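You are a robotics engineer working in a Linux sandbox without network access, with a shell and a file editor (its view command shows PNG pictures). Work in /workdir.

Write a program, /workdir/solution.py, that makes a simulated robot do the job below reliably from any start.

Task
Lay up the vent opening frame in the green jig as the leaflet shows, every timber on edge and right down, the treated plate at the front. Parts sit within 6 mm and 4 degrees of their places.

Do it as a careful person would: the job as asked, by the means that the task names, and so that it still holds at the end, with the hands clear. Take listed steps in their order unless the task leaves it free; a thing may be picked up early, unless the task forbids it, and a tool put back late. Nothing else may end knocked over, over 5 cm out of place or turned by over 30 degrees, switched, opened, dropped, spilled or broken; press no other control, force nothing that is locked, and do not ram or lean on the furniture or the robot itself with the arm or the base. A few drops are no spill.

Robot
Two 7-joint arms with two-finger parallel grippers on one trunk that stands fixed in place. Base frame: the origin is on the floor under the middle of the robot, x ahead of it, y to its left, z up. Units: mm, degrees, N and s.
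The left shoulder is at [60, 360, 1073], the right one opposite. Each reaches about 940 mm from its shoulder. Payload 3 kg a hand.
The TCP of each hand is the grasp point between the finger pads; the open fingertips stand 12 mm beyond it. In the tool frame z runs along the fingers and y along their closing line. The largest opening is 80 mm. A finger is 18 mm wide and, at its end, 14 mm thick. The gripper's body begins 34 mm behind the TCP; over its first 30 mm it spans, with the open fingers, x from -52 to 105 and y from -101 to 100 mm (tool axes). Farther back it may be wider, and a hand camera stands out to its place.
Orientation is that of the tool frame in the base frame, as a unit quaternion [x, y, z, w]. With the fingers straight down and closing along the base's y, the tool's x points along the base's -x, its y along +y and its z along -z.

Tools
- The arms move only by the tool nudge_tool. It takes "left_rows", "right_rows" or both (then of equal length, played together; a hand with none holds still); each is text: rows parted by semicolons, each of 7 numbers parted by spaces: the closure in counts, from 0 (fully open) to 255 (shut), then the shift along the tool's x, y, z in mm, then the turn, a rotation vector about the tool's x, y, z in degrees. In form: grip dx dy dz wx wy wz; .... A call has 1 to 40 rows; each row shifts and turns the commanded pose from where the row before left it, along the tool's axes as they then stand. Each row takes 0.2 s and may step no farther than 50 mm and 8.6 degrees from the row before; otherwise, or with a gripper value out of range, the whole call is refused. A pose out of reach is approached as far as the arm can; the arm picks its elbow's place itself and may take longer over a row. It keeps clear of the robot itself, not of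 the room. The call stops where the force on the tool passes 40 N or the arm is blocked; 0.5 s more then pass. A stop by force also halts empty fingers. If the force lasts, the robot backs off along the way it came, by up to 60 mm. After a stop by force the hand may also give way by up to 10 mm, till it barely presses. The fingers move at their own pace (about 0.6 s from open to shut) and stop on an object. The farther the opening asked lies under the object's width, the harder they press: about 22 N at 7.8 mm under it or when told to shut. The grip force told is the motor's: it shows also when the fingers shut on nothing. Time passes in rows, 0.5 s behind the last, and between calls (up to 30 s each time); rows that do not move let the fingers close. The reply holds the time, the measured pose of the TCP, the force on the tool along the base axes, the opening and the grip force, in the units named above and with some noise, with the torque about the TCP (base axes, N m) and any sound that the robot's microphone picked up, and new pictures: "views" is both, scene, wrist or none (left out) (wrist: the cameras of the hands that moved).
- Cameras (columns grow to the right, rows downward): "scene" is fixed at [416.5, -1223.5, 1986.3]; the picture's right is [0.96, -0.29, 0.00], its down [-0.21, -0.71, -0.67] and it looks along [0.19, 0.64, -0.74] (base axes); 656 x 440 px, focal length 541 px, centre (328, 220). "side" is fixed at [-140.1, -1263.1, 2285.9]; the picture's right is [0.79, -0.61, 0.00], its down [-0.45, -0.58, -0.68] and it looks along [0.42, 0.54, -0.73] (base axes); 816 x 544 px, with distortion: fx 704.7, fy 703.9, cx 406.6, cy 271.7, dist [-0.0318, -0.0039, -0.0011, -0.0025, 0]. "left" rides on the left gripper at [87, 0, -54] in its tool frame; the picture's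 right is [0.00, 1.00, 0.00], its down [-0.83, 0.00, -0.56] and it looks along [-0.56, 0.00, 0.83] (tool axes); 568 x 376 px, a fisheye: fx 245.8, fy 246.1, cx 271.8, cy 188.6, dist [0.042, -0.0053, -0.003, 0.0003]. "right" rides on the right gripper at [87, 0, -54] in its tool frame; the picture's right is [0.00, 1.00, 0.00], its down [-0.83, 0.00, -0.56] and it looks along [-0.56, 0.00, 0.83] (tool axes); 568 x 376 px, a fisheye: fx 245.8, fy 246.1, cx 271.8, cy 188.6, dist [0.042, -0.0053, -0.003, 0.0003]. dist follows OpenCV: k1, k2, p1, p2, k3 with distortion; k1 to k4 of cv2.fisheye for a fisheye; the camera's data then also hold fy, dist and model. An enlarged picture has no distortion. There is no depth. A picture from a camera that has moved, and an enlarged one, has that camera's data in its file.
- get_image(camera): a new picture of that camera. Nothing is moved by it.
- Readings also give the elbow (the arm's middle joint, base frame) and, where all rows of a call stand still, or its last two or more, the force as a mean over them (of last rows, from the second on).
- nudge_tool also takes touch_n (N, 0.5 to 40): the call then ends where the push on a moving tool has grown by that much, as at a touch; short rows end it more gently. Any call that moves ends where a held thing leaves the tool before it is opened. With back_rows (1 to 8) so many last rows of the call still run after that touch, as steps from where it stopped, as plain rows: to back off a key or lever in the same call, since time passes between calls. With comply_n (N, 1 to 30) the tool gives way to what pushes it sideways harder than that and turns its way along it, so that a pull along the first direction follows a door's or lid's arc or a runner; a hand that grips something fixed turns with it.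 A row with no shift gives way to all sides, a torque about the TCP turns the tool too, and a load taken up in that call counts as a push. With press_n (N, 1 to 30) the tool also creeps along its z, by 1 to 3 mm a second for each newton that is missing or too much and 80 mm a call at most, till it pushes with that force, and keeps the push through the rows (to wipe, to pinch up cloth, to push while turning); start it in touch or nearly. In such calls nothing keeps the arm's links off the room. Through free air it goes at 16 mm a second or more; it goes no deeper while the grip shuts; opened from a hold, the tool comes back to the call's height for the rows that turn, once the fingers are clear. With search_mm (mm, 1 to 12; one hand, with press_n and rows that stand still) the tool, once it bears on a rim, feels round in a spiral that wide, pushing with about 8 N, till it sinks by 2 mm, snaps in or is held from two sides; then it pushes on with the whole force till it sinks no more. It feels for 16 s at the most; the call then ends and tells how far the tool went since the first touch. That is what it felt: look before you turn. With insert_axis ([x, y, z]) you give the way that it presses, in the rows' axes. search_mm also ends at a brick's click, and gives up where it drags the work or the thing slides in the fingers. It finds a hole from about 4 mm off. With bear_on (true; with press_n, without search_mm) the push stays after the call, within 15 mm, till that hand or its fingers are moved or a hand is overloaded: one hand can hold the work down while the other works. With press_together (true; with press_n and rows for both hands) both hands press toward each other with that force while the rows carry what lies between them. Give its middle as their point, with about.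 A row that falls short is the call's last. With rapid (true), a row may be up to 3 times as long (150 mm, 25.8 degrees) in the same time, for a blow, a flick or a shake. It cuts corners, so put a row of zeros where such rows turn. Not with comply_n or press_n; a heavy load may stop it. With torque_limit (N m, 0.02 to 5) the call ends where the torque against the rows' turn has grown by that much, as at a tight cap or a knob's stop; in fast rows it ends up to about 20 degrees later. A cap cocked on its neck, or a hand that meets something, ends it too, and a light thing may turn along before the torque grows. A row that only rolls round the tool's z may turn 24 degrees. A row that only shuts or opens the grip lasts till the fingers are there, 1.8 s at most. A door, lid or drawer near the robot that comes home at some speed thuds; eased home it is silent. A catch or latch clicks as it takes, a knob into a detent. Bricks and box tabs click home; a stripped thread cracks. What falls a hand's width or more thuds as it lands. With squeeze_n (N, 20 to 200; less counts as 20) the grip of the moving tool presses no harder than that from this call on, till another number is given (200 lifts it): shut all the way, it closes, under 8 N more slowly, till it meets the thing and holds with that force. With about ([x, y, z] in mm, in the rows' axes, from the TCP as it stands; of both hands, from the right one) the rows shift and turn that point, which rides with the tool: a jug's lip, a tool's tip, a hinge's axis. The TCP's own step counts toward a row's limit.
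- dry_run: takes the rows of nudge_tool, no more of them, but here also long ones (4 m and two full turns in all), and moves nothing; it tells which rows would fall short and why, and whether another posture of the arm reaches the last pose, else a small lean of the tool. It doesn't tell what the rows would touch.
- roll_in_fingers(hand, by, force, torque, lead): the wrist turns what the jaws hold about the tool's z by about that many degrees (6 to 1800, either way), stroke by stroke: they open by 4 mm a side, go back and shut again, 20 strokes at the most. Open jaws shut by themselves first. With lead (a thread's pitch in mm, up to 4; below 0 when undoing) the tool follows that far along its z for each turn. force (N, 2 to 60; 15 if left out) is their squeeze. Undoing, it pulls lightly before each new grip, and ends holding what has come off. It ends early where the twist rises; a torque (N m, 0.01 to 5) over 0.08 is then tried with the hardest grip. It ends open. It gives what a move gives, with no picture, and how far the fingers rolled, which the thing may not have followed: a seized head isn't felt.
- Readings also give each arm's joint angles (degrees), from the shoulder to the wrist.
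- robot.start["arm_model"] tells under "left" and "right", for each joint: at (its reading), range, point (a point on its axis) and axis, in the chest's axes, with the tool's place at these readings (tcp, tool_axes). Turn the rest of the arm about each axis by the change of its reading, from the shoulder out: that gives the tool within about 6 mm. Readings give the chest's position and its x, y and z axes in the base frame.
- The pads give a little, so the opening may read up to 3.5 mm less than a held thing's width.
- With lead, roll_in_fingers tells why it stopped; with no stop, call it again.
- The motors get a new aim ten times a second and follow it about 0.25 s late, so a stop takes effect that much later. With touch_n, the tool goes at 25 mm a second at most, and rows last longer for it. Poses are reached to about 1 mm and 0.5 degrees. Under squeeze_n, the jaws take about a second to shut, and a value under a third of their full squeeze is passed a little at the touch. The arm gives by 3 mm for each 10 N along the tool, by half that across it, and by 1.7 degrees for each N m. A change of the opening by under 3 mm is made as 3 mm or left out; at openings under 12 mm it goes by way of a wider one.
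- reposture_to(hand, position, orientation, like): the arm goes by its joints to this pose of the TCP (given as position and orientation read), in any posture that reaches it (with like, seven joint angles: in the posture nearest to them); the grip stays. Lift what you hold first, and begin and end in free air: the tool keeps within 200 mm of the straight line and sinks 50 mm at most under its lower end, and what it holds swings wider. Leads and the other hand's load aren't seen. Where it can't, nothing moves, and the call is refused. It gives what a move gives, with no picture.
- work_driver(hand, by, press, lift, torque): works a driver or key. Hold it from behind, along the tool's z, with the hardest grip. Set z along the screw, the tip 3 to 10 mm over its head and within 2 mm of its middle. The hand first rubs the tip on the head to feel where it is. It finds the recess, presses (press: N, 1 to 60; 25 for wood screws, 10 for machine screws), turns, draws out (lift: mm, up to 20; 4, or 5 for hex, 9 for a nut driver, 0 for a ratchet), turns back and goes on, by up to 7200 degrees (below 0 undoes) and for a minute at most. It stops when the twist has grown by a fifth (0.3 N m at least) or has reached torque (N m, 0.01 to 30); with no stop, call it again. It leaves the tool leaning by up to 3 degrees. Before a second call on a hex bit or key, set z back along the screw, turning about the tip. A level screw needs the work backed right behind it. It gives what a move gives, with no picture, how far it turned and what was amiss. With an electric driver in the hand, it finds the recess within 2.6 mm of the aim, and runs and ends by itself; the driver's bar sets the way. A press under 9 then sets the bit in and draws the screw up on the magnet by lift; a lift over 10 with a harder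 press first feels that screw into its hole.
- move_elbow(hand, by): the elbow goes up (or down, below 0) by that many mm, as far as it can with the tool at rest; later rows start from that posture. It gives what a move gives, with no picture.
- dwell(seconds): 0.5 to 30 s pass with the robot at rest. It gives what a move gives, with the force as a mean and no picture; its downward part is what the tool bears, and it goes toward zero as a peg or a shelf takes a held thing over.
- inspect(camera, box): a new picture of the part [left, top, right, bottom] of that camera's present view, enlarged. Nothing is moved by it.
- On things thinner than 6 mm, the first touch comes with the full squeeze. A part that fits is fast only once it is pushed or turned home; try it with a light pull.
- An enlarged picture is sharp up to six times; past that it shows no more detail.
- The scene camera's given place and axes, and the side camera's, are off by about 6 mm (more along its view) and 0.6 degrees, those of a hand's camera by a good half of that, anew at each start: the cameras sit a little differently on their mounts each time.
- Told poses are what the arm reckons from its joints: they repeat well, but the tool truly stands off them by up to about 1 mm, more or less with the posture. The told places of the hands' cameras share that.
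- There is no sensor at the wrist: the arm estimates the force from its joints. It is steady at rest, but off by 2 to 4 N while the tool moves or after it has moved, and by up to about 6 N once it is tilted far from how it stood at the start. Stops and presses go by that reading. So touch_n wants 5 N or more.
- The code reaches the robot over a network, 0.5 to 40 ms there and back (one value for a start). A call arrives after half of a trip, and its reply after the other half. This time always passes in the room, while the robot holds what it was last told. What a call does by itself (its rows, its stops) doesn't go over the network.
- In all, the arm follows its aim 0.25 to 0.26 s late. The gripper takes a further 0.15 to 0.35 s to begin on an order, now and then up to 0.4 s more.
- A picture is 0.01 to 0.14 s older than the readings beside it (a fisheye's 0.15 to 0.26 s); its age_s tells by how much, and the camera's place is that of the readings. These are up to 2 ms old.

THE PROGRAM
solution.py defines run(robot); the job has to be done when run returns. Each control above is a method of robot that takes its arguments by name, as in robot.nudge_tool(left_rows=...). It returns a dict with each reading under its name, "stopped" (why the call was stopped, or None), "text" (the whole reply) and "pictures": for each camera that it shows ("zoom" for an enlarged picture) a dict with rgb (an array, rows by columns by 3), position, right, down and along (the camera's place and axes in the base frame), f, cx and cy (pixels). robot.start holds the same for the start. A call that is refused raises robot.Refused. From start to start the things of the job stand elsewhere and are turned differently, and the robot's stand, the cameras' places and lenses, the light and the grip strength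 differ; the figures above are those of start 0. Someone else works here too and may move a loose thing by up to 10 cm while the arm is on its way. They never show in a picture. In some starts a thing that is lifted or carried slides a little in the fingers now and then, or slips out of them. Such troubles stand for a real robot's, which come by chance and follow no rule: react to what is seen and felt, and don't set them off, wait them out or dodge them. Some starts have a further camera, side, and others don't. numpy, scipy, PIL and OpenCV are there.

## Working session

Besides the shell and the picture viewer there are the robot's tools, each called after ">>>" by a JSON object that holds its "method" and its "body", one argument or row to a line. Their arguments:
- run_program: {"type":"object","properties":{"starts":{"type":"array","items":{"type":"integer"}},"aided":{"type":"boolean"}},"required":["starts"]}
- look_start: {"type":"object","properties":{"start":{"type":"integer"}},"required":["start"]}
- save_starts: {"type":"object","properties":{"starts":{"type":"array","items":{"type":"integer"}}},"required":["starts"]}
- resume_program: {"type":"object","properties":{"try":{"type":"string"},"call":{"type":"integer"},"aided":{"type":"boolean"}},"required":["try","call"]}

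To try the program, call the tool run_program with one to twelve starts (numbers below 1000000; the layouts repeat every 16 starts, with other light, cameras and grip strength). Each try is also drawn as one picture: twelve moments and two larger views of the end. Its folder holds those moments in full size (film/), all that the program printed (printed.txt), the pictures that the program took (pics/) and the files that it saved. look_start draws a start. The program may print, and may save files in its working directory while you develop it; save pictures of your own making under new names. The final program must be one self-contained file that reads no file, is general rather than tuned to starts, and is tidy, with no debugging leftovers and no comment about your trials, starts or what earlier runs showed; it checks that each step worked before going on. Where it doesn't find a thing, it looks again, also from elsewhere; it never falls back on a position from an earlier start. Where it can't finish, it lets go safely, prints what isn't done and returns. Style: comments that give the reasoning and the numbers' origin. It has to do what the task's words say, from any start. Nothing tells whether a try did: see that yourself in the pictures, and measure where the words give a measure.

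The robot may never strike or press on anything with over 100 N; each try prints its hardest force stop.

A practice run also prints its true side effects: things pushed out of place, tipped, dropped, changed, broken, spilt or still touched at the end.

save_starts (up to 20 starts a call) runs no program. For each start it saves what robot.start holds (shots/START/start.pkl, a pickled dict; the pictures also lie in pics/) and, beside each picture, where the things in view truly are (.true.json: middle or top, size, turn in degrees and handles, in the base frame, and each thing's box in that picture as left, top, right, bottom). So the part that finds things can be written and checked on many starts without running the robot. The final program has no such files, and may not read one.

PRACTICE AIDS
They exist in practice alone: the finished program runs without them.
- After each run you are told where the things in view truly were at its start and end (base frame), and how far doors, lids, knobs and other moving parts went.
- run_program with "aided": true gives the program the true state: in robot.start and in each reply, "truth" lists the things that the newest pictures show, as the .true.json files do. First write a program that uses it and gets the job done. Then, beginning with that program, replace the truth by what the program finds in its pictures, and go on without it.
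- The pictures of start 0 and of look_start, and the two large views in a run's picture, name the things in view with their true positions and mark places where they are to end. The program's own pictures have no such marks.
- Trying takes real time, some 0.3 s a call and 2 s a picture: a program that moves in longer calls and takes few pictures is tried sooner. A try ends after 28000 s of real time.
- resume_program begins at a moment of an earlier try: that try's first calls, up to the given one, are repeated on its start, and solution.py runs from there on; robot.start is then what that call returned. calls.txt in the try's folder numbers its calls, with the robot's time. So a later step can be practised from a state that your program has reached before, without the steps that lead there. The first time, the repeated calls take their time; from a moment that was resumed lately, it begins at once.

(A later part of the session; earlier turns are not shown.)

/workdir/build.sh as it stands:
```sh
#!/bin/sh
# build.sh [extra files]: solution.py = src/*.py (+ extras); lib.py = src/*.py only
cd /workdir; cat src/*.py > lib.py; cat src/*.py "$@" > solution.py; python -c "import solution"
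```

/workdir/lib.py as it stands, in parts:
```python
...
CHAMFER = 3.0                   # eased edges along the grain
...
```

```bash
        square = turn(unit(np.cross(normal, Y)), np.degrees(np.arccos(min(normal[1], 1.0))))
        self.held = timber.at(Pose(square @ seat.p * (1, 0, 1), square @ seat.R))
        self.held_half = timber.half[across]

    def check_hold(self):
        """Looks how the held timber sits in the fingers; tells by how many degrees it swung."""
        if abs(self.held.pose.R[1, 1]) < 0.9 or abs(self.held.pose.R[2, 2]) < 0.8:
            return 0.0          # held askew to be stood up: the top face isn't in view
        now, score = in_fingers(self.held, self.picture(CLOSE, self.told))
        if score < 0.27:        # a true fit scores 0.33 and more
            return 0.0
        swing, self.held = turn_of(now.pose.R @ self.held.pose.R.T), now
        return swing[1]

    def holding(self, pose):
        """The tool's pose that puts the held timber at this pose."""
        return pose @ self.held.pose.inv()

    def carried(self):
        return self.held.at(self.pose @ self.held.pose)

    def let_go(self, opening):
        timber, self.held = self.carried(), None
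        self.grip(opening)
        return timber

E
sed -i 's/^WRIST_BACK, WRIST_SIDE, WRIST_REACH = 207.0, 88.0, 711.0/WRIST_BACK, WRIST_SIDE, WRIST_NEAR, WRIST_REACH = 207.0, 88.0, 260.0, 711.0/' src/a_base.py
cat > src/f_plan.py <<'E'

# ---------------------------------------------------------------- planning

DIP = 12.0                      # how deep an end is set in before it is pushed home
HEADROOM = 24.0                 # under a carried timber, which may slide in the fingers


class Slot:
    """A timber's place in the jig, and the way into it.

    The end that points toward goes in first, at the height entry, where the timber first
    meets something; it is then aside by so many mm from the wall that it comes to lie beside.
    """

    def __init__(self, kind, x, y, toward, beside, entry, aside):
        self.kind, self.toward, self.beside, self.entry, self.aside = kind, toward, beside, entry, aside
        self.box = Box.timber(kind, Pose((x, y, HIGH / 2), np.array([toward, np.cross(Z, toward), Z]).T))
        # Leading by two dips keeps the other end a dip clear. A cripple's far end is free.
        self.tilt = 0.0 if kind == "cripple" else np.degrees(2 * DIP / LENGTH[kind])

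    def posed(self, flip, roll, height, along=0.0, across=0.0, tilt=0.0):
        """The timber on its way in. It rolls toward the robot where the arm is too short."""
        foot = self.box.pose.p * (1, 1, 0)
        pose = self.box.pose @ Pose(R=turn(Z, flip))
        pose = pose.turned(Y, -roll, foot - X * THICK / 2)
        pose = pose.turned(np.cross(Z, self.toward), tilt, foot + self.toward * self.box.half[0] + Z * DIP)
        return pose.shifted(Z * height + along * self.toward + across * self.beside)

    def holds(self, timber):
        """Whether the timber sits here: within 6 mm and 4 degrees, less what the eye may err."""
        seat = self.box.pose.inv() @ timber.pose
        return (timber.kind == self.kind and np.linalg.norm(seat.p) < 4.5
                and abs(np.diag(seat.R)).min() > np.cos(np.radians(3))
                and timber.heights()[1] < HIGH + 4)


# In the leaflet's order. The places follow from the jig, with 1 mm of play at every joint.
SLOTS = [Slot("sole plate", -162, 0, Y, -X, RIM, 0), Slot("top plate", 162, 0, -Y, X, RIM, 3),
         Slot("king stud", 0, -222, -X, -Y, HIGH, 3), Slot("king stud", 0, 222, -X, Y, HIGH, 3),
         Slot("header", 123, 0, -Y, X, HIGH, 4), Slot("header", 84, 0, -Y, X, HIGH, 4),
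         Slot("jack stud", -39, 183, -X, Y, HIGH, 4), Slot("jack stud", -39, -183, -X, -Y, HIGH, 4),
         Slot("cripple", -107, 144, -X, Y, HIGH, 4), Slot("cripple", -107, 0, -X, 0 * Y, HIGH, 0),
         Slot("cripple", -107, -144, -X, -Y, HIGH, 4), Slot("sill", -52, 0, -Y, -X, HIGH, 4)]

Grasp = collections.namedtuple("Grasp", "cost tool opening")   # the tool in the timber's frame
Plan = collections.namedtuple("Plan", "cost arm timber grasp goal slot flip roll")


def upright(timber):
    """The same timber, its axes relabelled so that z doesn't point down."""
    return timber.at(timber.pose @ Pose(R=turn(X, 180))) if timber.pose.R[2, 2] < 0 else timber


def grasps(arm, timber, others):
    """The grasps by which the arm can lift the timber, cheapest first.

    A deep grip from straight above the middle is best. Leaning the hand and gripping off the
    middle gain reach; a cripple that has fallen over takes a steep lean to be stood up.
    """
    small = timber.kind == "cripple"
    # The pads hold about 0.12 N m against swinging; the wood weighs 0.0154 N a mm.
    offsets = [u for u in (0, -20, 20, -40, 40)
               if abs(u) * LENGTH[timber.kind] * 0.0154 < 130 and abs(u) < timber.half[0] - 12]
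    steep = small and timber.tilt() > 45
    leans = (0, 5, -5, 10, -10, 15, -15, 20, -20, 25, -25, 30, -30) + (40, -40, 50, -50) * steep
    found = []
    for spin, lean, depth, offset in itertools.product(
            (0, 90, 180, 270) if steep else (0, 180), leans, (18, 10, 3) + (30,) * steep, offsets):
        tool = Pose((offset, 0, HIGH / 2 - depth), turn(Z, spin) @ DOWN @ turn(Y, lean))
        pose = timber.pose @ tool
        if pose.R[2, 2] > -0.55 or not (arm.reaches(pose) and arm.reaches(pose.shifted(130 * Z))):
            continue
        width = 2 * timber.half[1 - spin // 90 % 2]
        for play in (14, 9, 6):
            hand = hand_boxes(pose, min(width + play, 80))
            if gaps(hand[4:], [timber]).min() > 3 and gaps(hand, FIXED + [LEAFLET] + others).min() > 1:
                cost = 0.4 * abs(lean) + 0.5 * abs(18 - depth) + 0.6 * abs(offset) + 0.5 * (14 - play)
                found.append(Grasp(cost + 10 * (depth < 10), tool, min(width + play, 80)))
                break
    return sorted(found, key=lambda grasp: grasp.cost)


def release_height(tool, others, opening):
    """How far above this pose the hand must stay, as its fingers don't fit between timbers."""
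    return next((h for h in range(60) if gaps(hand_boxes(tool.shifted(h * Z), opening),
                                              FIXED + others).min() > 2), np.inf)


def into_slot(arm, timber, options, slot, others):
    """The cheapest plan that takes the timber straight to its slot; None if there is none."""
    best = None
    rolls = (0, 3, 6, 9, 12) if slot.toward[1] else (0,)
    for grasp, flip, roll in itertools.product(options, (0, 180), rolls):
        goal = slot.posed(flip, roll, HIGH + HEADROOM + 5, -4, -slot.aside, slot.tilt)
        down = slot.posed(flip, roll, 0) @ grasp.tool
        swing = abs(arm.twist((timber.pose @ grasp.tool).R) - arm.twist(down.R))
        cost = grasp.cost + 1.5 * roll + 0.1 * swing
        if (best and cost >= best.cost or abs(grasp.tool.R[1, 1]) < 0.9
                or not (arm.reaches(goal @ grasp.tool) and arm.reaches(down))):
            continue
        drop = release_height(down, others, THICK + 10)
        if drop < 30 and (best is None or cost + drop < best.cost):
            best = Plan(cost + drop, arm, timber, grasp, goal, slot, flip, roll)
    return best


def onto_bench(arm, timber, options, others, area, helper):
    """The cheapest plan that stands the timber on a free spot of the area, near the helper arm."""
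    (x0, y0), (x1, y1) = area
    spots = [timber.at(Pose((x, y, BENCH + HIGH / 2), turn(Z, heading)))
             for x in np.arange(x0, x1, 20) for y in np.arange(y0, y1, 15)
             for heading in (0, -15, 15, -30, 30, 90) if abs(y) > BOARD[1] + 30]
    room = np.concatenate([gaps(spots[i:i + 500], [BASE, LEAFLET] + others).min(1)
                           for i in range(0, len(spots), 500)])

    def price(spot, gap):
        # Within 740 mm of its shoulder, an arm takes a timber from straight above.
        beyond = np.linalg.norm((spot.pose.p - helper.shoulder)[:2]) - 740
        return 0.05 * np.linalg.norm(spot.pose.p - timber.pose.p) + max(beyond, 0) + max(35 - gap, 0) * 2

    best = None
    for base, spot in sorted(((price(s, gap), s) for s, gap in zip(spots, room) if gap > 14),
                             key=lambda pair: pair[0]):
        if not options or best and base + options[0].cost >= best.cost:
            break
        for grasp, flip in itertools.product(options[:12], (0, 180)):
            goal = spot.pose @ Pose(R=turn(Z, flip))
            down = goal @ grasp.tool
            cost = base + grasp.cost + 0.1 * abs(arm.twist((timber.pose @ grasp.tool).R) - arm.twist(down.R))
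            if (not (best and cost >= best.cost) and arm.reaches(down) and arm.reaches(down.shifted(130 * Z))
                    and gaps(hand_boxes(down, grasp.opening), FIXED + [LEAFLET] + others).min() > 4):
                best = Plan(cost, arm, timber, grasp, goal, None, flip, 0)
    return best


def route(arm, goal, others):
    """The held timber's poses from where it is to above the goal, as low as is safe.

    It turns before it travels if it can: across the rows it has the most to rest on.
    """
    timber, tool = arm.carried(), arm.held.pose.inv()
    solids = FIXED + [LEAFLET] + others

    def raised(pose, level):
        return pose.shifted(Z * max(level - timber.at(pose).heights()[0], 0))

    def clear(one, other):
        tools = [arm.between(one @ tool, other @ tool, part) for part in np.linspace(0, 1, 25)]
        return (all(map(arm.reaches, tools))
                and gaps([timber.at(t @ arm.held.pose) for t in tools], solids).min() > HEADROOM - 1
                and gaps([b for t in tools[::2] for b in hand_boxes(t, THICK)], solids).min() > 8)

    for level in np.arange(max(timber.heights()[0] + HEADROOM, BENCH + 2 * HEADROOM), 260, 6):
        start, end = raised(timber.pose, level), raised(goal, level)
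        for part in (0, 0.5, 1):
            middle = raised(Pose([*(start.p + part * (end.p - start.p))[:2], 0], end.R), level)
            if clear(start, middle) and clear(middle, end):
                return start, middle, end
    return None

E
cat > src/g_job.py <<'E'

# ---------------------------------------------------------------- the job

class Job:
    def __init__(self, robot):
        self.arms = [Arm(robot, "right"), Arm(robot, "left")]
        self.timbers = []       # those whose place is known, apart from one in a hand
        self.area = None        # corners of the part of the bench on which timbers stood
        self.parked = set()

    # ------------------------------------------------------------ moving about

    def height(self):
        """A height at which the empty hand clears everything, even with a lean."""
        return max([HIGH] + [t.heights()[1] for t in self.timbers]) + 55

    def park(self, arm):
        """Takes the arm up and out to its side, where the other one never comes."""
        if arm not in self.parked:
            rest = arm.frame.inv() @ Pose(PARKING[arm.name], DOWN)
            arm.travel(rest, min(max(self.height(), arm.pose.p[2] + 40), rest.p[2]))
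            self.parked.add(arm)

    def use(self, arm):
        self.park(next(other for other in self.arms if other is not arm))
        self.parked.discard(arm)
        return arm

    def nearest(self, place):
        return self.use(min(self.arms, key=lambda arm: np.linalg.norm(arm.shoulder - place)))

    def others(self, timber):
        return [t for t in self.timbers if t is not timber]

    # ------------------------------------------------------------ getting to know the bench

    def find_jig(self, arm):
        """The jig's frame within some mm, from views down onto the bench."""
        for x, y in ((560, -150), (560, 0), (560, -350), (680, -150)):
            R = DOWN @ turn(Y, 10)
            arm.travel(Pose(np.array([x, y, 1250]) - R @ MOUNT.p, R), 0)
            frame = spot_jig(arm.picture(), heights=range(740, 901, 20))
            if frame:
                return frame
        raise Stuck("the jig wasn't found")

    def calibrate(self, arm):
        """Fixes the jig's frame for this arm, and the error of its camera's mount.

        Views with the hand turned both ways tell the two apart; a touch gives the height.
        """
        views = []
        for x, y, z, twist, lean in ((-130, 60, 330, 0, 10), (-130, 150, 210, 0, 0),
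                                     (-110, 90, 210, 90, 0), (-40, 170, 320, 90, 10),
                                     (30, 130, 300, 180, 5), (20, 150, 230, 180, 10)):
            R = turn(Z, -arm.side * twist) @ DOWN @ turn(Y, lean)
            arm.travel(Pose((x, arm.side * y, z) - R @ MOUNT.p, R), self.height())
            views.append(arm.picture())
        arm.frame, arm.error, _ = calibrate(views, arm.frame, False)
        above = Pose((16, arm.side * 110, RIM + TIP + 25), turn(Z, -arm.side * 90) @ DOWN)
        arm.opening = 0.0
        arm.travel(above, self.height())
        if not arm.feel(above.shifted(-50 * Z), force=7, step=2):
            raise Stuck("the jig's vent block wasn't felt where it was seen")
        arm.frame = arm.frame.shifted(Z * (arm.pose.p[2] - RIM - TIP))
        arm.frame, arm.error, miss = calibrate(views, arm.frame, True)
        arm.opening = 80.0
        arm.move(above.shifted(100 * Z))
        if miss > 1.0:          # a good fit misses by 0.3 pixels
            raise Stuck("the jig's edges weren't made out")

    def missing(self):
        kinds = [slot.kind for slot in SLOTS]
        for timber in self.timbers:
            kinds.remove(timber.kind)
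        return kinds

    def survey(self, arm):
        """Finds the timbers that stand on this arm's side of the jig."""
        views = []
        for x, y in ((-100, 390), (70, 420), (70, 580), (-100, 560)):
            patch = Box(Pose((x + 30, arm.side * (y + 20), HIGH)), (260, 170, 0))
            views.append(arm.look(np.array([x, arm.side * y, 390]), patch.corners(), self.height()))
        region = Box.spanning(-400, 400, arm.side * 270, arm.side * 720, BENCH - 5, 140)
        self.timbers += search(self.missing(), views, region, self.timbers, False)

    def rescan(self, place):
        """Looks round a place, to check the timbers known there and find those that are missing."""
        arm = self.nearest(place)
        arm.opening = 80.0
        region = Box(Pose((*place[:2], 100)), (380, 380, 125))
        patch = Box(Pose((*place[:2], HIGH)), (170, 170, 0)).corners()
        views = [arm.look(np.array([place[0] + x, place[1] + y, 400]), patch, 260)
                 for x, y in ((-110, -90), (50, -80), (-20, 0), (50, 80), (-110, 90))]
        doubted = [t for t in self.timbers if self.recheck(t, views) is False]
        self.timbers = [t for t in self.timbers if t not in doubted]
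        if self.missing():
            self.timbers += search(self.missing(), views, region, self.timbers, True, doubted)
        # One that was only covered by another is still where it was.
        for timber in doubted:
            if (timber.kind in self.missing() and gaps([timber], FIXED + self.timbers).min() > -5
                    and self.recheck(timber, views) is not False):
                self.timbers.append(timber)

    def recheck(self, timber, views):
        """Whether the views show the timber about where it was; None if they show too little."""
        blockers = JIG + self.others(timber)
        top = timber.corners()[np.argsort(timber.corners()[:, 2])[4:]]
        if (sum(view.shows(top, blockers) for view in views) > 1).sum() < 4:
            return None
        fitted, clarity = self.fit(timber, views)
        if clarity > CLEAR:
            timber.pose = fitted.pose
        return bool(clarity > CLEAR)

    def fit(self, timber, views):
        """The timber fitted to the views; one that rests on a face is kept level."""
        axis = abs(timber.pose.R[2]).argmax()
        free = [(axis + 1) % 3, (axis + 2) % 3, axis + 3] if timber.level() else range(6)
        return refine(timber, views, JIG + self.others(timber), (9, 6, 4, 2.5), free, 32)

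    def find_missing(self, place=None):
        """Looks at the place, then all over the bench, till all twelve timbers are known."""
        if place is not None:
            self.rescan(place)
        places = [np.array([x, y, 0.0]) for x in (-100, 120) for y in range(-600, 601, 240)]
        for other in sorted(places, key=lambda p: np.linalg.norm(p - (0 if place is None else place))):
            if self.missing():
                self.rescan(other)
        if self.missing():
            raise Stuck("not found: " + ", ".join(self.missing()))

    # ------------------------------------------------------------ one timber

    def pick(self, plan):
        """Looks at the timber closely, grips it and carries it to above its goal."""
        arm, timber, grasp = self.use(plan.arm), plan.timber, plan.grasp
        arm.opening = grasp.opening
        top = timber.heights()[1]
        ends = timber.pose.apply(np.outer((-1, 1), X * timber.half[0]) + Z * HIGH / 2)
        end = min(ends, key=lambda point: np.linalg.norm(point - arm.shoulder))
        eyes = [[*end[:2], top + 150]]
        if not timber.level():
            eyes += [timber.pose.p + (0, 0, 230) + side * 70 * unit(np.cross(Z, timber.pose.R[:, 0]))
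                     for side in (-1, 1)]
        views = [arm.look(np.array(eye), [end, timber.pose.p], self.height()) for eye in eyes]
        timber.pose = self.fit(timber, views)[0].pose

        def back(by):
            pose = timber.pose @ grasp.tool
            return pose.shifted(by * (timber.pose.R[:, 2] if timber.tilt() < 45 else -pose.R[:, 2]))

        arm.travel(back(70), self.height())
        views.append(arm.picture())
        fitted, clarity = self.fit(timber, views)
        if clarity < CLEAR or not same_place(timber, fitted, 8):
            self.timbers.remove(timber)
            raise Mishap("a timber isn't where it was", timber.pose.p)
        timber.pose = fitted.pose
        arm.move(back(HIGH / 2 - grasp.tool.p[2] + TIP + 10))
        self.timbers.remove(timber)
        if arm.feel(back(0), force=12):
            raise Mishap("the fingers met something", timber.pose.p)
        arm.take(timber)
        way = route(arm, plan.goal, self.timbers)
        if way is None:
            raise Mishap("there is no way to carry a timber", timber.pose.p)
        arm.move(arm.holding(way[0]), step=20)
        arm.check_hold()
        arm.move(*map(arm.holding, way), step=22, spin=6)

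    def set_down(self, plan):
        arm = plan.arm
        arm.check_hold()
        arm.move(arm.holding(plan.goal.shifted(16 * Z)), step=20)
        arm.feel(arm.holding(plan.goal.shifted(-3 * Z)), force=10, step=3)
        timber = arm.let_go(plan.grasp.opening)
        self.timbers.append(timber.at(Pose([*timber.pose.p[:2], plan.goal.p[2]], plan.goal.R)))
        arm.move(arm.pose.shifted(60 * Z), step=15)

    def insert(self, plan):
        """Sets the timber in one end first, pushes that end home, and lowers the other.

        That finds the slot from 2.5 mm off lengthwise; sideways the chamfers guide it by 3 mm.
        """
        arm, slot = plan.arm, plan.slot
        opening = min(THICK + 10 + 3 * plan.roll, 80)
        sideways = np.cross(Z, slot.toward)
        snug = 0.0 if slot.tilt else 2.0     # a cripple stays pushed against the sole plate
        shift = np.zeros(3)

        def at(*place):
            return arm.holding(slot.posed(plan.flip, plan.roll, *place).shifted(shift))

        for miss in (0, 2, -2, 0):
            shift = shift @ slot.toward * slot.toward + miss * sideways
            arm.check_hold()
            arm.move(at(slot.entry + DIP + 4, -4, -slot.aside, slot.tilt), step=15)
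            deep = slot.entry - DIP
            stopped = arm.feel(at(deep, -4, -slot.aside, slot.tilt), at(deep, 2.5, -slot.aside, slot.tilt),
                               at(deep, 2.5, -slot.aside, 0), at(deep - 5, snug, -slot.aside, 0),
                               at(deep - 8, snug, 0.5, 0), force=25, step=3, spin=0.6)
            swing = arm.check_hold()
            if abs(swing) > 2.5 and slot.tilt:
                # It has caught at one end, so it belongs nearer to the other, now lower one.
                shift -= 2 * slot.toward * np.sign(arm.carried().pose.R[:, 0] @ slot.toward
                                                   * arm.carried().pose.R[2, 0])
            elif not stopped:
                height = release_height(at(0, snug, 0.5), self.timbers, opening)
                if arm.feel(at(height or -1.5, snug, 0.5), force=18):
                    arm.check_hold()
                if arm.carried().pose.p[2] - HIGH / 2 < height + 6 + plan.roll / 3:
                    arm.feel(arm.pose.shifted(1.5 * slot.beside), force=18)
                    break
            arm.move(arm.pose.shifted(Z * (slot.entry + DIP + 4 - arm.carried().heights()[0])), step=10)
        else:
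            raise Stuck(f"the {slot.kind} doesn't go into its place")
        timber = arm.let_go(opening)
        self.timbers.append(timber.at(slot.posed(plan.flip, 0, 0)))
        arm.move(arm.pose.shifted(60 * Z), step=15)
        self.examine(arm, self.timbers[-1])

    def examine(self, arm, timber):
        """Measures from both sides how a timber has come to rest in its slot."""
        middle, across = timber.pose.p * (1, 1, 0), timber.pose.R[:, 1]
        top = timber.corners()[1::2]
        height = HIGH + max(170, 1.1 * timber.half[0])
        views = [arm.look(middle + side * 60 * across + height * Z, top, self.height()) for side in (-1, 1)]
        blockers = JIG + self.others(timber)
        fitted, clarity = refine(timber, views, blockers, (5, 4, 2.5), (0, 1, 2, 4, 5), 32)
        if clarity < CLEAR or not any(slot.holds(fitted) for slot in SLOTS):
            self.timbers.remove(timber)
            raise Mishap("a timber doesn't sit as it should", timber.pose.p)
        timber.pose = Pose([*fitted.pose.p[:2], HIGH / 2], turn(Z, fitted.pose.heading()))

    # ------------------------------------------------------------ the order of work

    def loose(self):
        return [t for t in self.timbers if not any(slot.holds(t) for slot in SLOTS)]

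    def open_slots(self):
        return [slot for slot in SLOTS if not any(map(slot.holds, self.timbers))]

    def advance(self, slot):
        """Makes one move toward filling the slot."""
        self.timbers = [upright(t) for t in self.timbers]
        candidates = [t for t in self.loose() if t.kind == slot.kind]
        options = {(arm, t): grasps(arm, t, self.others(t)) for arm in self.arms for t in candidates}

        def cheapest(plans):
            return min(filter(None, plans), default=None, key=lambda plan: plan.cost + 0.02 * np.linalg.norm(
                plan.goal.p - plan.timber.pose.p))

        plan = cheapest(into_slot(arm, t, found, slot, self.others(t)) for (arm, t), found in options.items())
        if plan:
            self.pick(plan)
            self.insert(plan)
            return
        helper = min(self.arms, key=lambda arm: np.linalg.norm(arm.shoulder - slot.box.pose.p))
        plan = cheapest(onto_bench(arm, t, found, self.others(t), self.area, helper)
                        for (arm, t), found in options.items())
        if not plan:
            raise Stuck(f"no {slot.kind} can be gripped")
        self.pick(plan)
        self.set_down(plan)

    def withdraw(self):
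        """After a mishap: frees the hand at work and takes it up."""
        for arm in self.arms:
            if arm not in self.parked:
                if arm.held:
                    arm.feel(arm.pose.shifted(-Z * (arm.carried().heights()[0] - BENCH + 3)), force=10)
                    arm.held = None
                if arm.opening < THICK:
                    arm.grip(THICK + 10)
                arm.move(arm.pose.shifted(Z * max(200 - arm.pose.p[2], 20)), step=15)

    def work(self):
        right, left = self.arms
        frame = self.find_jig(self.use(right))
        for arm in self.arms:
            arm.frame = frame
        for arm in self.arms:
            self.calibrate(self.use(arm))
            self.survey(arm)
            left.frame = left.frame if arm is left else right.frame
        self.find_missing()
        middles = np.array([t.pose.p[:2] for t in self.timbers])
        self.area = middles.min(0) + (20, 0), middles.max(0)
        for _ in range(45):     # fourteen moves do it when nothing goes wrong
            if not self.open_slots():
                return
            try:
                self.advance(self.open_slots()[0])
            except Mishap as mishap:
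                self.withdraw()
                self.find_missing(mishap.place)


def run(robot):
    job = Job(robot)
    try:
        job.work()
    except (Stuck, Mishap, robot.Refused) as trouble:
        print("Stopped:", trouble)
        job.withdraw()
    for arm in job.arms:
        job.park(arm)
    if job.open_slots():
        print("Not in place:", ", ".join(slot.kind for slot in job.open_slots()))
E
python - <<'E'
s=open('/workdir/src/a_base.py').read()
s=s.replace("import functools","import collections\nimport functools").replace("X, Y, Z = np.eye(3)",'PARKING = {"left": (470.0, 590.0, 1200.0), "right": (470.0, -590.0, 1200.0)}\nX, Y, Z = np.eye(3)')
open('/workdir/src/a_base.py','w').write(s)
s=open('/workdir/src/d_timbers.py').read()
s=s.replace("@functools.lru_cache(None)","CLEAR = 0.25                    # least clarity of a timber's edges for it to count as seen\n\n\n@functools.lru_cache(None)")
open('/workdir/src/d_timbers.py','w').write(s)
E
./build.sh
cat > t_plan.py <<'E'
# kinematic dry run of the planner on the saved layouts
from lib import *; from data import *; import time,sys,json,glob,pickle
np.set_printoptions(suppress=True,linewidth=200,precision=0)
class R: pass
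for s in map(int,sys.argv[1:]):
    t0=time.time(); r=R(); r.start=pickle.load(open(f'shots/{s}/start.pkl','rb')); job=Job(r); T={}
    for f in glob.glob(f'shots/{s}/pics/*.true.json'):
        L=json.load(open(f)); L=L if isinstance(L,list) else L['things']
        for x in L:
            if x['name'] in KIND: T[str(x['centre'])]=x
    job.timbers=[Box.timber(KIND[x['name']],Pose([x['centre'][0]-710,x['centre'][1]+150,26.5],turn(Z,x['yaw']))) for x in T.values()]
    for a in job.arms: a.frame=Pose(J0)
    m=np.array([t.pose.p[:2] for t in job.timbers]); job.area=m.min(0)+(20,0),m.max(0); out=[]
    def pick(p):
        a=p.arm; job.timbers.remove(p.timber); a.told=a.frame@p.timber.pose@p.grasp.tool; a.held=p.timber.at(p.grasp.tool.inv())
        w=route(a,p.goal,job.timbers); g=p.grasp.tool; M=g.R if g.R[1,1]>0 else turn(Z,180)@g.R
        out.append(f"{a.name[0]}{p.timber.kind[:2]}{'' if p.slot else '>'} d{44.5-g.p[2]:.0f}"+(f" L{turn_of(DOWN@M)[1]:.0f}" if abs(M[0,2])>.01 else '')+(f" u{g.p[0]:.0f}" if g.p[0] else '')+(f" o{p.grasp.opening:.0f}" if p.grasp.opening<52 else '')+(f" r{p.roll}" if p.roll else '')+(f" t{a.twist(a.pose.R):.0f}" if abs(a.twist(a.pose.R))>60 else '')+(f" h{w[1].p[2]-44.5:.0f}" if w else ' NOROUTE'))
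    job.pick=pick
    job.insert=lambda p: job.timbers.append(p.timber.at(p.slot.box.pose))
    job.set_down=lambda p: job.timbers.append(p.timber.at(p.goal))
    try:
        for i in range(22):
            if not job.open_slots(): break
            job.advance(job.open_slots()[0])
    except Stuck as e: out.append('STUCK '+str(e))
    print(s,len(T),round(time.time()-t0),'|'.join(out),flush=True)
E
export OMP_NUM_THREADS=1; python t_plan.py 0 1 2 3 4 5 6 7 > tmp/o1 2>&1 & python t_plan.py 8 9 10 11 12 13 14 15 > tmp/o2 2>&1; wait; cat tmp/o1 tmp/o2
```

```text
Traceback (most recent call last):
  File "/workdir/t_plan.py", line 24, in <module>
    job.advance(job.open_slots()[0])
    ~~~~~~~~~~~^^^^^^^^^^^^^^^^^^^^^
  File "/workdir/lib.py", line 1337, in advance
    options = {(arm, t): grasps(arm, t, self.others(t)) for arm in self.arms for t in candidates}
                         ~~~~~~^^^^^^^^^^^^^^^^^^^^^^^^
  File "/workdir/lib.py", line 994, in grasps
    leans = (0, 5, -5, 10, -10, 15, -15, 20, -20, 25, -25, 30, -30) + (40, -40, 50, -50) * steep
                                                                      ~~~~~~~~~~~~~~~~~~~^~~~~~~
TypeError: can't multiply sequence by non-int of type 'numpy.bool'
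Traceback (most recent call last):
  File "/workdir/t_plan.py", line 24, in <module>
    job.advance(job.open_slots()[0])
    ~~~~~~~~~~~^^^^^^^^^^^^^^^^^^^^^
  File "/workdir/lib.py", line 1337, in advance
    options = {(arm, t): grasps(arm, t, self.others(t)) for arm in self.arms for t in candidates}
                         ~~~~~~^^^^^^^^^^^^^^^^^^^^^^^^
  File "/workdir/lib.py", line 994, in grasps
    leans = (0, 5, -5, 10, -10, 15, -15, 20, -20, 25, -25, 30, -30) + (40, -40, 50, -50) * steep
                                                                      ~~~~~~~~~~~~~~~~~~~^~~~~~~
TypeError: can't multiply sequence by non-int of type 'numpy.bool'
```

```bash
cd /workdir; wc -l src/*.py lib.py
sed -i 's/steep = small and timber.tilt() > 45/steep = bool(small and timber.tilt() > 45)/' src/f_plan.py; ./build.sh
export OMP_NUM_THREADS=1; python t_plan.py 0 1 2 3 4 5 6 7 > tmp/o1 2>&1 & python t_plan.py 8 9 10 11 12 13 14 15 > tmp/o2 2>&1; wait; cat tmp/o1 tmp/o2
```

```text
    98 src/a_base.py
    83 src/b_boxes.py
   210 src/c_view.py
   342 src/d_timbers.py
   196 src/e_arm.py
   160 src/f_plan.py
   310 src/g_job.py
  1399 lib.py
  2798 total
0 12 13 lso d18 L-5 h108|rto d18 L10 r9 h116|rki d18 L-5 h102|rki d18 L5 h120|rhe d10 r3 h109|lhe> d18 h30|rhe d10 h126|lja d10 h108|lja> d18 h30|rja d10 h114|lcr d10 h114|rcr d18 L-5 h114|rcr d10 h114|rsi d10 L-10 h114
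1 12 14 lso d18 t176 h108|rto d18 o47 r12 h111|rki d18 L-5 h108|rki d18 t180 h120|rhe d10 r3 h109|lhe> d18 h30|rhe d10 h126|lja d10 h108|lja> d18 h30|rja d10 h114|lcr d10 L5 t176 h114|rcr d18 L-5 h114|rcr d10 h114|rsi d10 L-10 u-20 h114
2 12 13 lso d18 t178 h108|rto d18 r12 h111|rki d18 h102|rki d18 L5 h120|rhe d10 r3 h109|lhe> d18 h30|rhe d10 h126|lja d10 h102|lja> d18 L-5 h30|rja d10 h114|rcr d10 h114|rcr d10 h114|STUCK no cripple can be gripped
3 12 15 lso d18 t178 h120|rto d18 r12 h111|rki d10 L-5 h102|rki d18 t183 h120|rhe d10 r3 h109|lhe> d18 h30|rhe d10 h126|lja d10 h102|lja> d18 L-5 h30|rja d10 h114|rcr d10 h114|rcr d18 h114|lcr> d3 L10 u-20 t179 h30|rcr d10 h114|rsi d10 h90
4 12 15 lso d18 o47 NOROUTE|rto d3 L-10 o47 r9 h110|rki d18 L-5 h102|lki d18 L5 h120|rhe d10 r3 h109|lhe> d18 h30|rhe d10 h126|lja d10 h102|lja> d18 L-5 h30|rja d10 h114|lcr d10 L5 t180 h114|rcr d18 L-5 h114|rcr d10 h114|rsi d10 h90
5 12 15 lso d18 o47 h168|rto d3 L10 r9 h116|rki d10 h108|rki d18 t186 h120|rhe d10 r3 h109|lhe> d18 h96|rhe d10 h126|lja d10 h102|lja> d10 L20 u-20 t184 h30|rja d10 h120|lcr d10 L-5 h114|rcr d18 h114|rcr d10 h114|rsi d10 h96
6 12 11 lso d18 t178 h204|rto d18 o47 r12 h111|rki d18 L-5 h102|rki d18 L5 h120|rhe d10 r3 h109|lhe> d3 o47 h96|rhe d10 h126|lja d10 h108|lja> d18 h30|rja d10 h114|rcr d10 h114|rcr d10 h114|STUCK no cripple can be gripped
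7 12 16 lso d3 h108|rto d18 L10 o47 r9 h116|rki d10 L-5 h102|rki d18 L5 h120|rhe d10 r3 h109|lhe> d18 h96|rhe d10 h126|lja d10 h102|lja> d18 h30|rja d10 h114|lcr d10 L5 t179 h114|rcr d10 h114|rcr d10 h114|rsi d10 h90
8 12 14 lso d3 h144|rto d18 r12 h111|rki d18 L-5 h108|lki d18 t179 h120|rhe d10 r3 h109|lhe> d18 h96|rhe d10 h126|lja d10 h102|lja> d10 L20 u-20 t165 h30|rja d10 h114|lcr d10 L5 t181 h114|rcr d18 h114|rcr d10 h114|rsi d10 h90
9 12 16 lso d18 t177 h186|rto d10 L-10 r9 h110|rki d10 h102|rki d10 h120|rhe d10 r3 h109|lhe> d18 h96|rhe d10 h126|lja d10 h102|lja> d18 h30|rja d10 h114|lcr d10 h114|rcr d10 h114|rcr d10 h114|rsi d10 h90
10 12 15 lso d18 o44 h108|rto d18 r12 t176 h111|rki d18 L10 t180 h108|lki d18 t181 h120|rhe d10 r3 h109|lhe> d18 h30|rhe d10 h126|lja d10 h108|lja> d18 h30|rja d10 h114|rcr d10 h114|rcr d18 L-5 h114|lcr d3 L-25 u-20 h114|rsi d10 h90
11 12 15 lso d18 o47 h108|rto d18 L10 r9 h116|rki d10 h96|lki d18 t180 h120|rhe d10 L-10 r3 h115|lhe> d18 o47 h30|rhe d10 h126|lja d10 h108|lja> d18 L-5 h30|rja d10 h114|rcr d10 h114|rcr d18 L-5 h114|lcr> d10 L5 u-20 t193 h30|rcr d10 h114|rsi d10 h90
12 12 13 lso d3 h138|rto d18 L10 r9 h116|rki d18 L-5 h108|lki d18 t173 h120|rhe d3 o47 r3 h109|lhe> d18 h96|rhe d10 h126|lja d10 h108|lja> d10 L-15 u-40 h30|rja d10 h114|rcr d10 h114|rcr d10 h114|lcr d10 L-30 h114|rsi d10 h90
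13 12 12 lso d18 o47 h108|rto d3 L10 o47 r9 h122|rki d10 L-5 h102|lki d18 t184 h120|rhe d10 r3 h109|lhe> d18 h30|rhe d10 h126|lja d10 h102|lja> d18 L10 t160 h30|rja d10 h120|rcr d10 h114|rcr d10 h114|STUCK no cripple can be gripped
14 12 15 lso d3 t179 h108|rto d18 L-5 r12 h129|rki d10 h102|rki d10 h120|rhe d10 L-5 r3 h121|lhe> d3 h30|rhe d10 h126|lja d10 h108|lja> d18 L10 t187 h30|rja d10 h114|rcr d10 h114|rcr d18 h114|lcr> d3 L10 u-20 t175 h30|rcr d10 h114|rsi d10 h90
15 12 14 lso d18 t176 h168|rto d18 L10 r9 h116|rki d10 h102|lki d18 t181 h120|rhe d10 r3 h109|lhe> d18 h96|rhe d10 h126|lja d10 h102|lja> d18 L-5 h30|rja d10 h114|rcr d10 h114|rcr d10 h114|lcr> d3 L10 u-20 t179 h30|rcr d10 h114|rsi d10 L-5 h114
```

```bash
cd /workdir; ls; wc -l src/*.py; cat build.sh; cat src/a_base.py src/b_boxes.py
```

```text
ba.py
ba2.py
build.sh
data.py
lib.py
lib0.py
lib1.py
pics
runs
shots
show.py
solution.py
src
start0
t_cal.py
t_hand.py
t_mess.py
t_plan.py
t_sur.py
tmp
vis0.py
   98 src/a_base.py
   83 src/b_boxes.py
  210 src/c_view.py
  342 src/d_timbers.py
  196 src/e_arm.py
  160 src/f_plan.py
  310 src/g_job.py
 1399 total
#!/bin/sh
# build.sh [extra files]: solution.py = src/*.py (+ extras); lib.py = src/*.py only
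cd /workdir; cat src/*.py > lib.py; cat src/*.py "$@" > solution.py; python -c "import solution"
"""Lays up the vent opening frame in the green jig.

The leaflet's order is: both plates, king studs, headers, jack studs, cripples, sill.
Every joint has 1 mm of play, so each hand first calibrates its camera against the jig.
From then on all places are in the jig's frame: origin in the middle of its floor, x toward
the top plate, y to the left, z up. Units are mm, degrees and N.
"""
import collections
import functools
import itertools

import cv2
import numpy as np
from scipy.spatial.transform import Rotation

# ---------------------------------------------------------------- the work

THICK, HIGH = 38.0, 89.0        # section of a 2x4 on edge
CHAMFER = 3.0                   # eased edges along the grain
LENGTH = {"sole plate": 482.0, "top plate": 482.0, "king stud": 284.0, "header": 404.0,
          "jack stud": 206.0, "cripple": 70.0, "sill": 326.0}

# The jig, as measured with the hand cameras and by touch: an 18 mm board that carries a
# 20 mm fence and three blocks, all 38 mm high. Rows are x from, x to, y from, y to.
RIM, BENCH = 38.0, -18.0
INSIDE = np.array([182.0, 242.0])
JIG_PARTS = [(-202, -182, -242, 242), (182, 202, -242, 242), (-202, 202, 242, 262),
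             (-202, 202, -262, -242), (-32, 64, -163, 163), (-142, -72, 20, 124),
             (-142, -72, -124, -20)]
JIG_BEVEL = 1.5
BOARD = np.array([214.0, 274.0])

# ---------------------------------------------------------------- the robot

TIP = 12.2                      # fingertips beyond the TCP
SHOULDER = {"left": (60.0, 360.0, 1073.0), "right": (60.0, -360.0, 1073.0)}
# From the arm model: the wrist lies 207 mm behind the TCP and 88 mm beside the tool's axis,
# and at most 719 mm from the shoulder. The last joint turns from -209 to 119 degrees.
WRIST_BACK, WRIST_SIDE, WRIST_NEAR, WRIST_REACH = 207.0, 88.0, 260.0, 711.0
LAST_JOINT = (-195.0, 105.0)
PARKING = {"left": (470.0, 590.0, 1200.0), "right": (470.0, -590.0, 1200.0)}
X, Y, Z = np.eye(3)
DOWN = np.diag([-1.0, 1.0, -1.0])   # fingers down, closing along y, camera toward the robot


def unit(v):
    return v / (np.linalg.norm(v, axis=-1, keepdims=True) + 1e-12)


def turn(axis, degrees):
    return cv2.Rodrigues(np.radians(degrees) * np.asarray(axis, float))[0]


def turn_of(matrix):
    """The rotation vector of a matrix, in degrees."""
    return Rotation.from_matrix(matrix).as_rotvec(degrees=True)


def wrap(degrees):
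    return (degrees + 180.0) % 360.0 - 180.0


class Pose:
    """A rigid transform: a place p and axes R (as columns)."""

    def __init__(self, p=(0, 0, 0), R=np.eye(3)):
        self.p, self.R = np.array(p, float), np.array(R, float)

    def __matmul__(self, other):
        return Pose(self.p + self.R @ other.p, self.R @ other.R)

    def inv(self):
        return Pose(-self.p @ self.R, self.R.T)

    def apply(self, points):
        return np.asarray(points, float) @ self.R.T + self.p

    def local(self, points):
        return (np.asarray(points, float) - self.p) @ self.R

    def shifted(self, by):
        return Pose(self.p + by, self.R)

    def nudged(self, step):
        """Moved by a shift (mm) and a turn (degrees), both along its own axes."""
        return self @ Pose(step[:3], turn(step[3:], 1.0))

    def turned(self, axis, degrees, about):
        R = turn(axis, degrees)
        return Pose(about + R @ (self.p - about), R @ self.R)

    def heading(self):
        return np.degrees(np.arctan2(self.R[1, 0], self.R[0, 0]))


# The hand camera's nominal mount in the tool frame: it looks 34.2 degrees off the fingers.
MOUNT = Pose((87, 0, -54), turn(Y, -34.2) @ turn(Z, 90))


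# ---------------------------------------------------------------- boxes

CORNERS = np.array(list(itertools.product((-1.0, 1.0), repeat=3)))


class Box:
    """A cuboid. A timber's x runs along its length, y through it and z up its height."""

    def __init__(self, pose, half, kind=None):
        self.pose, self.half, self.kind = pose, np.array(half, float), kind

    @staticmethod
    def spanning(x0, x1, y0, y1, z0, z1):
        low, high = np.array([x0, y0, z0], float), np.array([x1, y1, z1], float)
        return Box(Pose((low + high) / 2), abs(high - low) / 2)

    @staticmethod
    def timber(kind, pose=Pose()):
        return Box(pose, (LENGTH[kind] / 2, THICK / 2, HIGH / 2), kind)

    def at(self, pose):
        return Box(pose, self.half, self.kind)

    def corners(self):
        return self.pose.apply(CORNERS * self.half)

    def heights(self):
        z = self.corners()[:, 2]
        return z.min(), z.max()

    def level(self):
        """Whether one of its faces lies level, within half a degree."""
        return abs(self.pose.R[2]).max() > np.cos(np.radians(0.5))

    def tilt(self):
        return np.degrees(np.arccos(min(1.0, abs(self.pose.R[2, 2]))))


def stacked(boxes):
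    return (np.array([b.pose.p for b in boxes]), np.array([b.pose.R for b in boxes]),
            np.array([b.half for b in boxes]))


def gaps(these, those):
    """The clearance of each of these boxes from each of those; below 0 they overlap.

    It is the widest gap along any of the 15 axes that can separate two cuboids.
    """
    (pa, Ra, ha), (pb, Rb, hb) = stacked(these), stacked(those)
    shape = (len(pa), len(pb), 3, 3)
    a = np.broadcast_to(Ra.transpose(0, 2, 1)[:, None], shape)
    b = np.broadcast_to(Rb.transpose(0, 2, 1)[None], shape)
    crossed = np.cross(a[:, :, :, None], b[:, :, None]).reshape(*shape[:2], 9, 3)
    axes = unit(np.concatenate([a, b, crossed], 2))
    apart = abs(axes @ (pb[None] - pa[:, None])[..., None])
    gap = apart - abs(axes @ Ra[:, None]) @ ha[:, None, :, None] - abs(axes @ Rb) @ hb[..., None]
    return np.where((axes ** 2).sum(-1) > 0.99, gap[..., 0], -np.inf).max(-1)


def hidden(points, eye, boxes, margin=1.5, skip=0.02):
    """Which points have one of the boxes between them and the eye.

    The first part of the way is skipped, so that a box that merely touches doesn't hide.
    """
    if not boxes:
        return np.zeros(len(points), bool)
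    p, R, half = stacked(boxes)
    start = (points[None] - p[:, None]) @ R
    ray = (eye - points) @ R + 1e-9
    near, far = (-half[:, None] - margin - start) / ray, (half[:, None] + margin - start) / ray
    enter, leave = np.minimum(near, far).max(-1), np.maximum(near, far).min(-1)
    return (np.maximum(enter, skip) < np.minimum(leave, 1.0)).any(0)


JIG = [Box.spanning(*part, 0, RIM) for part in JIG_PARTS]
BASE = Box.spanning(-BOARD[0], BOARD[0], -BOARD[1], BOARD[1], BENCH, 0)
TABLE = Box.spanning(-2000, 2000, -2000, 2000, BENCH - 200, BENCH)
FIXED = JIG + [BASE, TABLE]

# The leaflet leans back from just behind the jig; nothing may enter this slab around it.
LEAFLET = Box(Pose((228, 100, BENCH), turn(Y, 30)) @ Pose((40, 0, 170)), (40, 300, 170))
```

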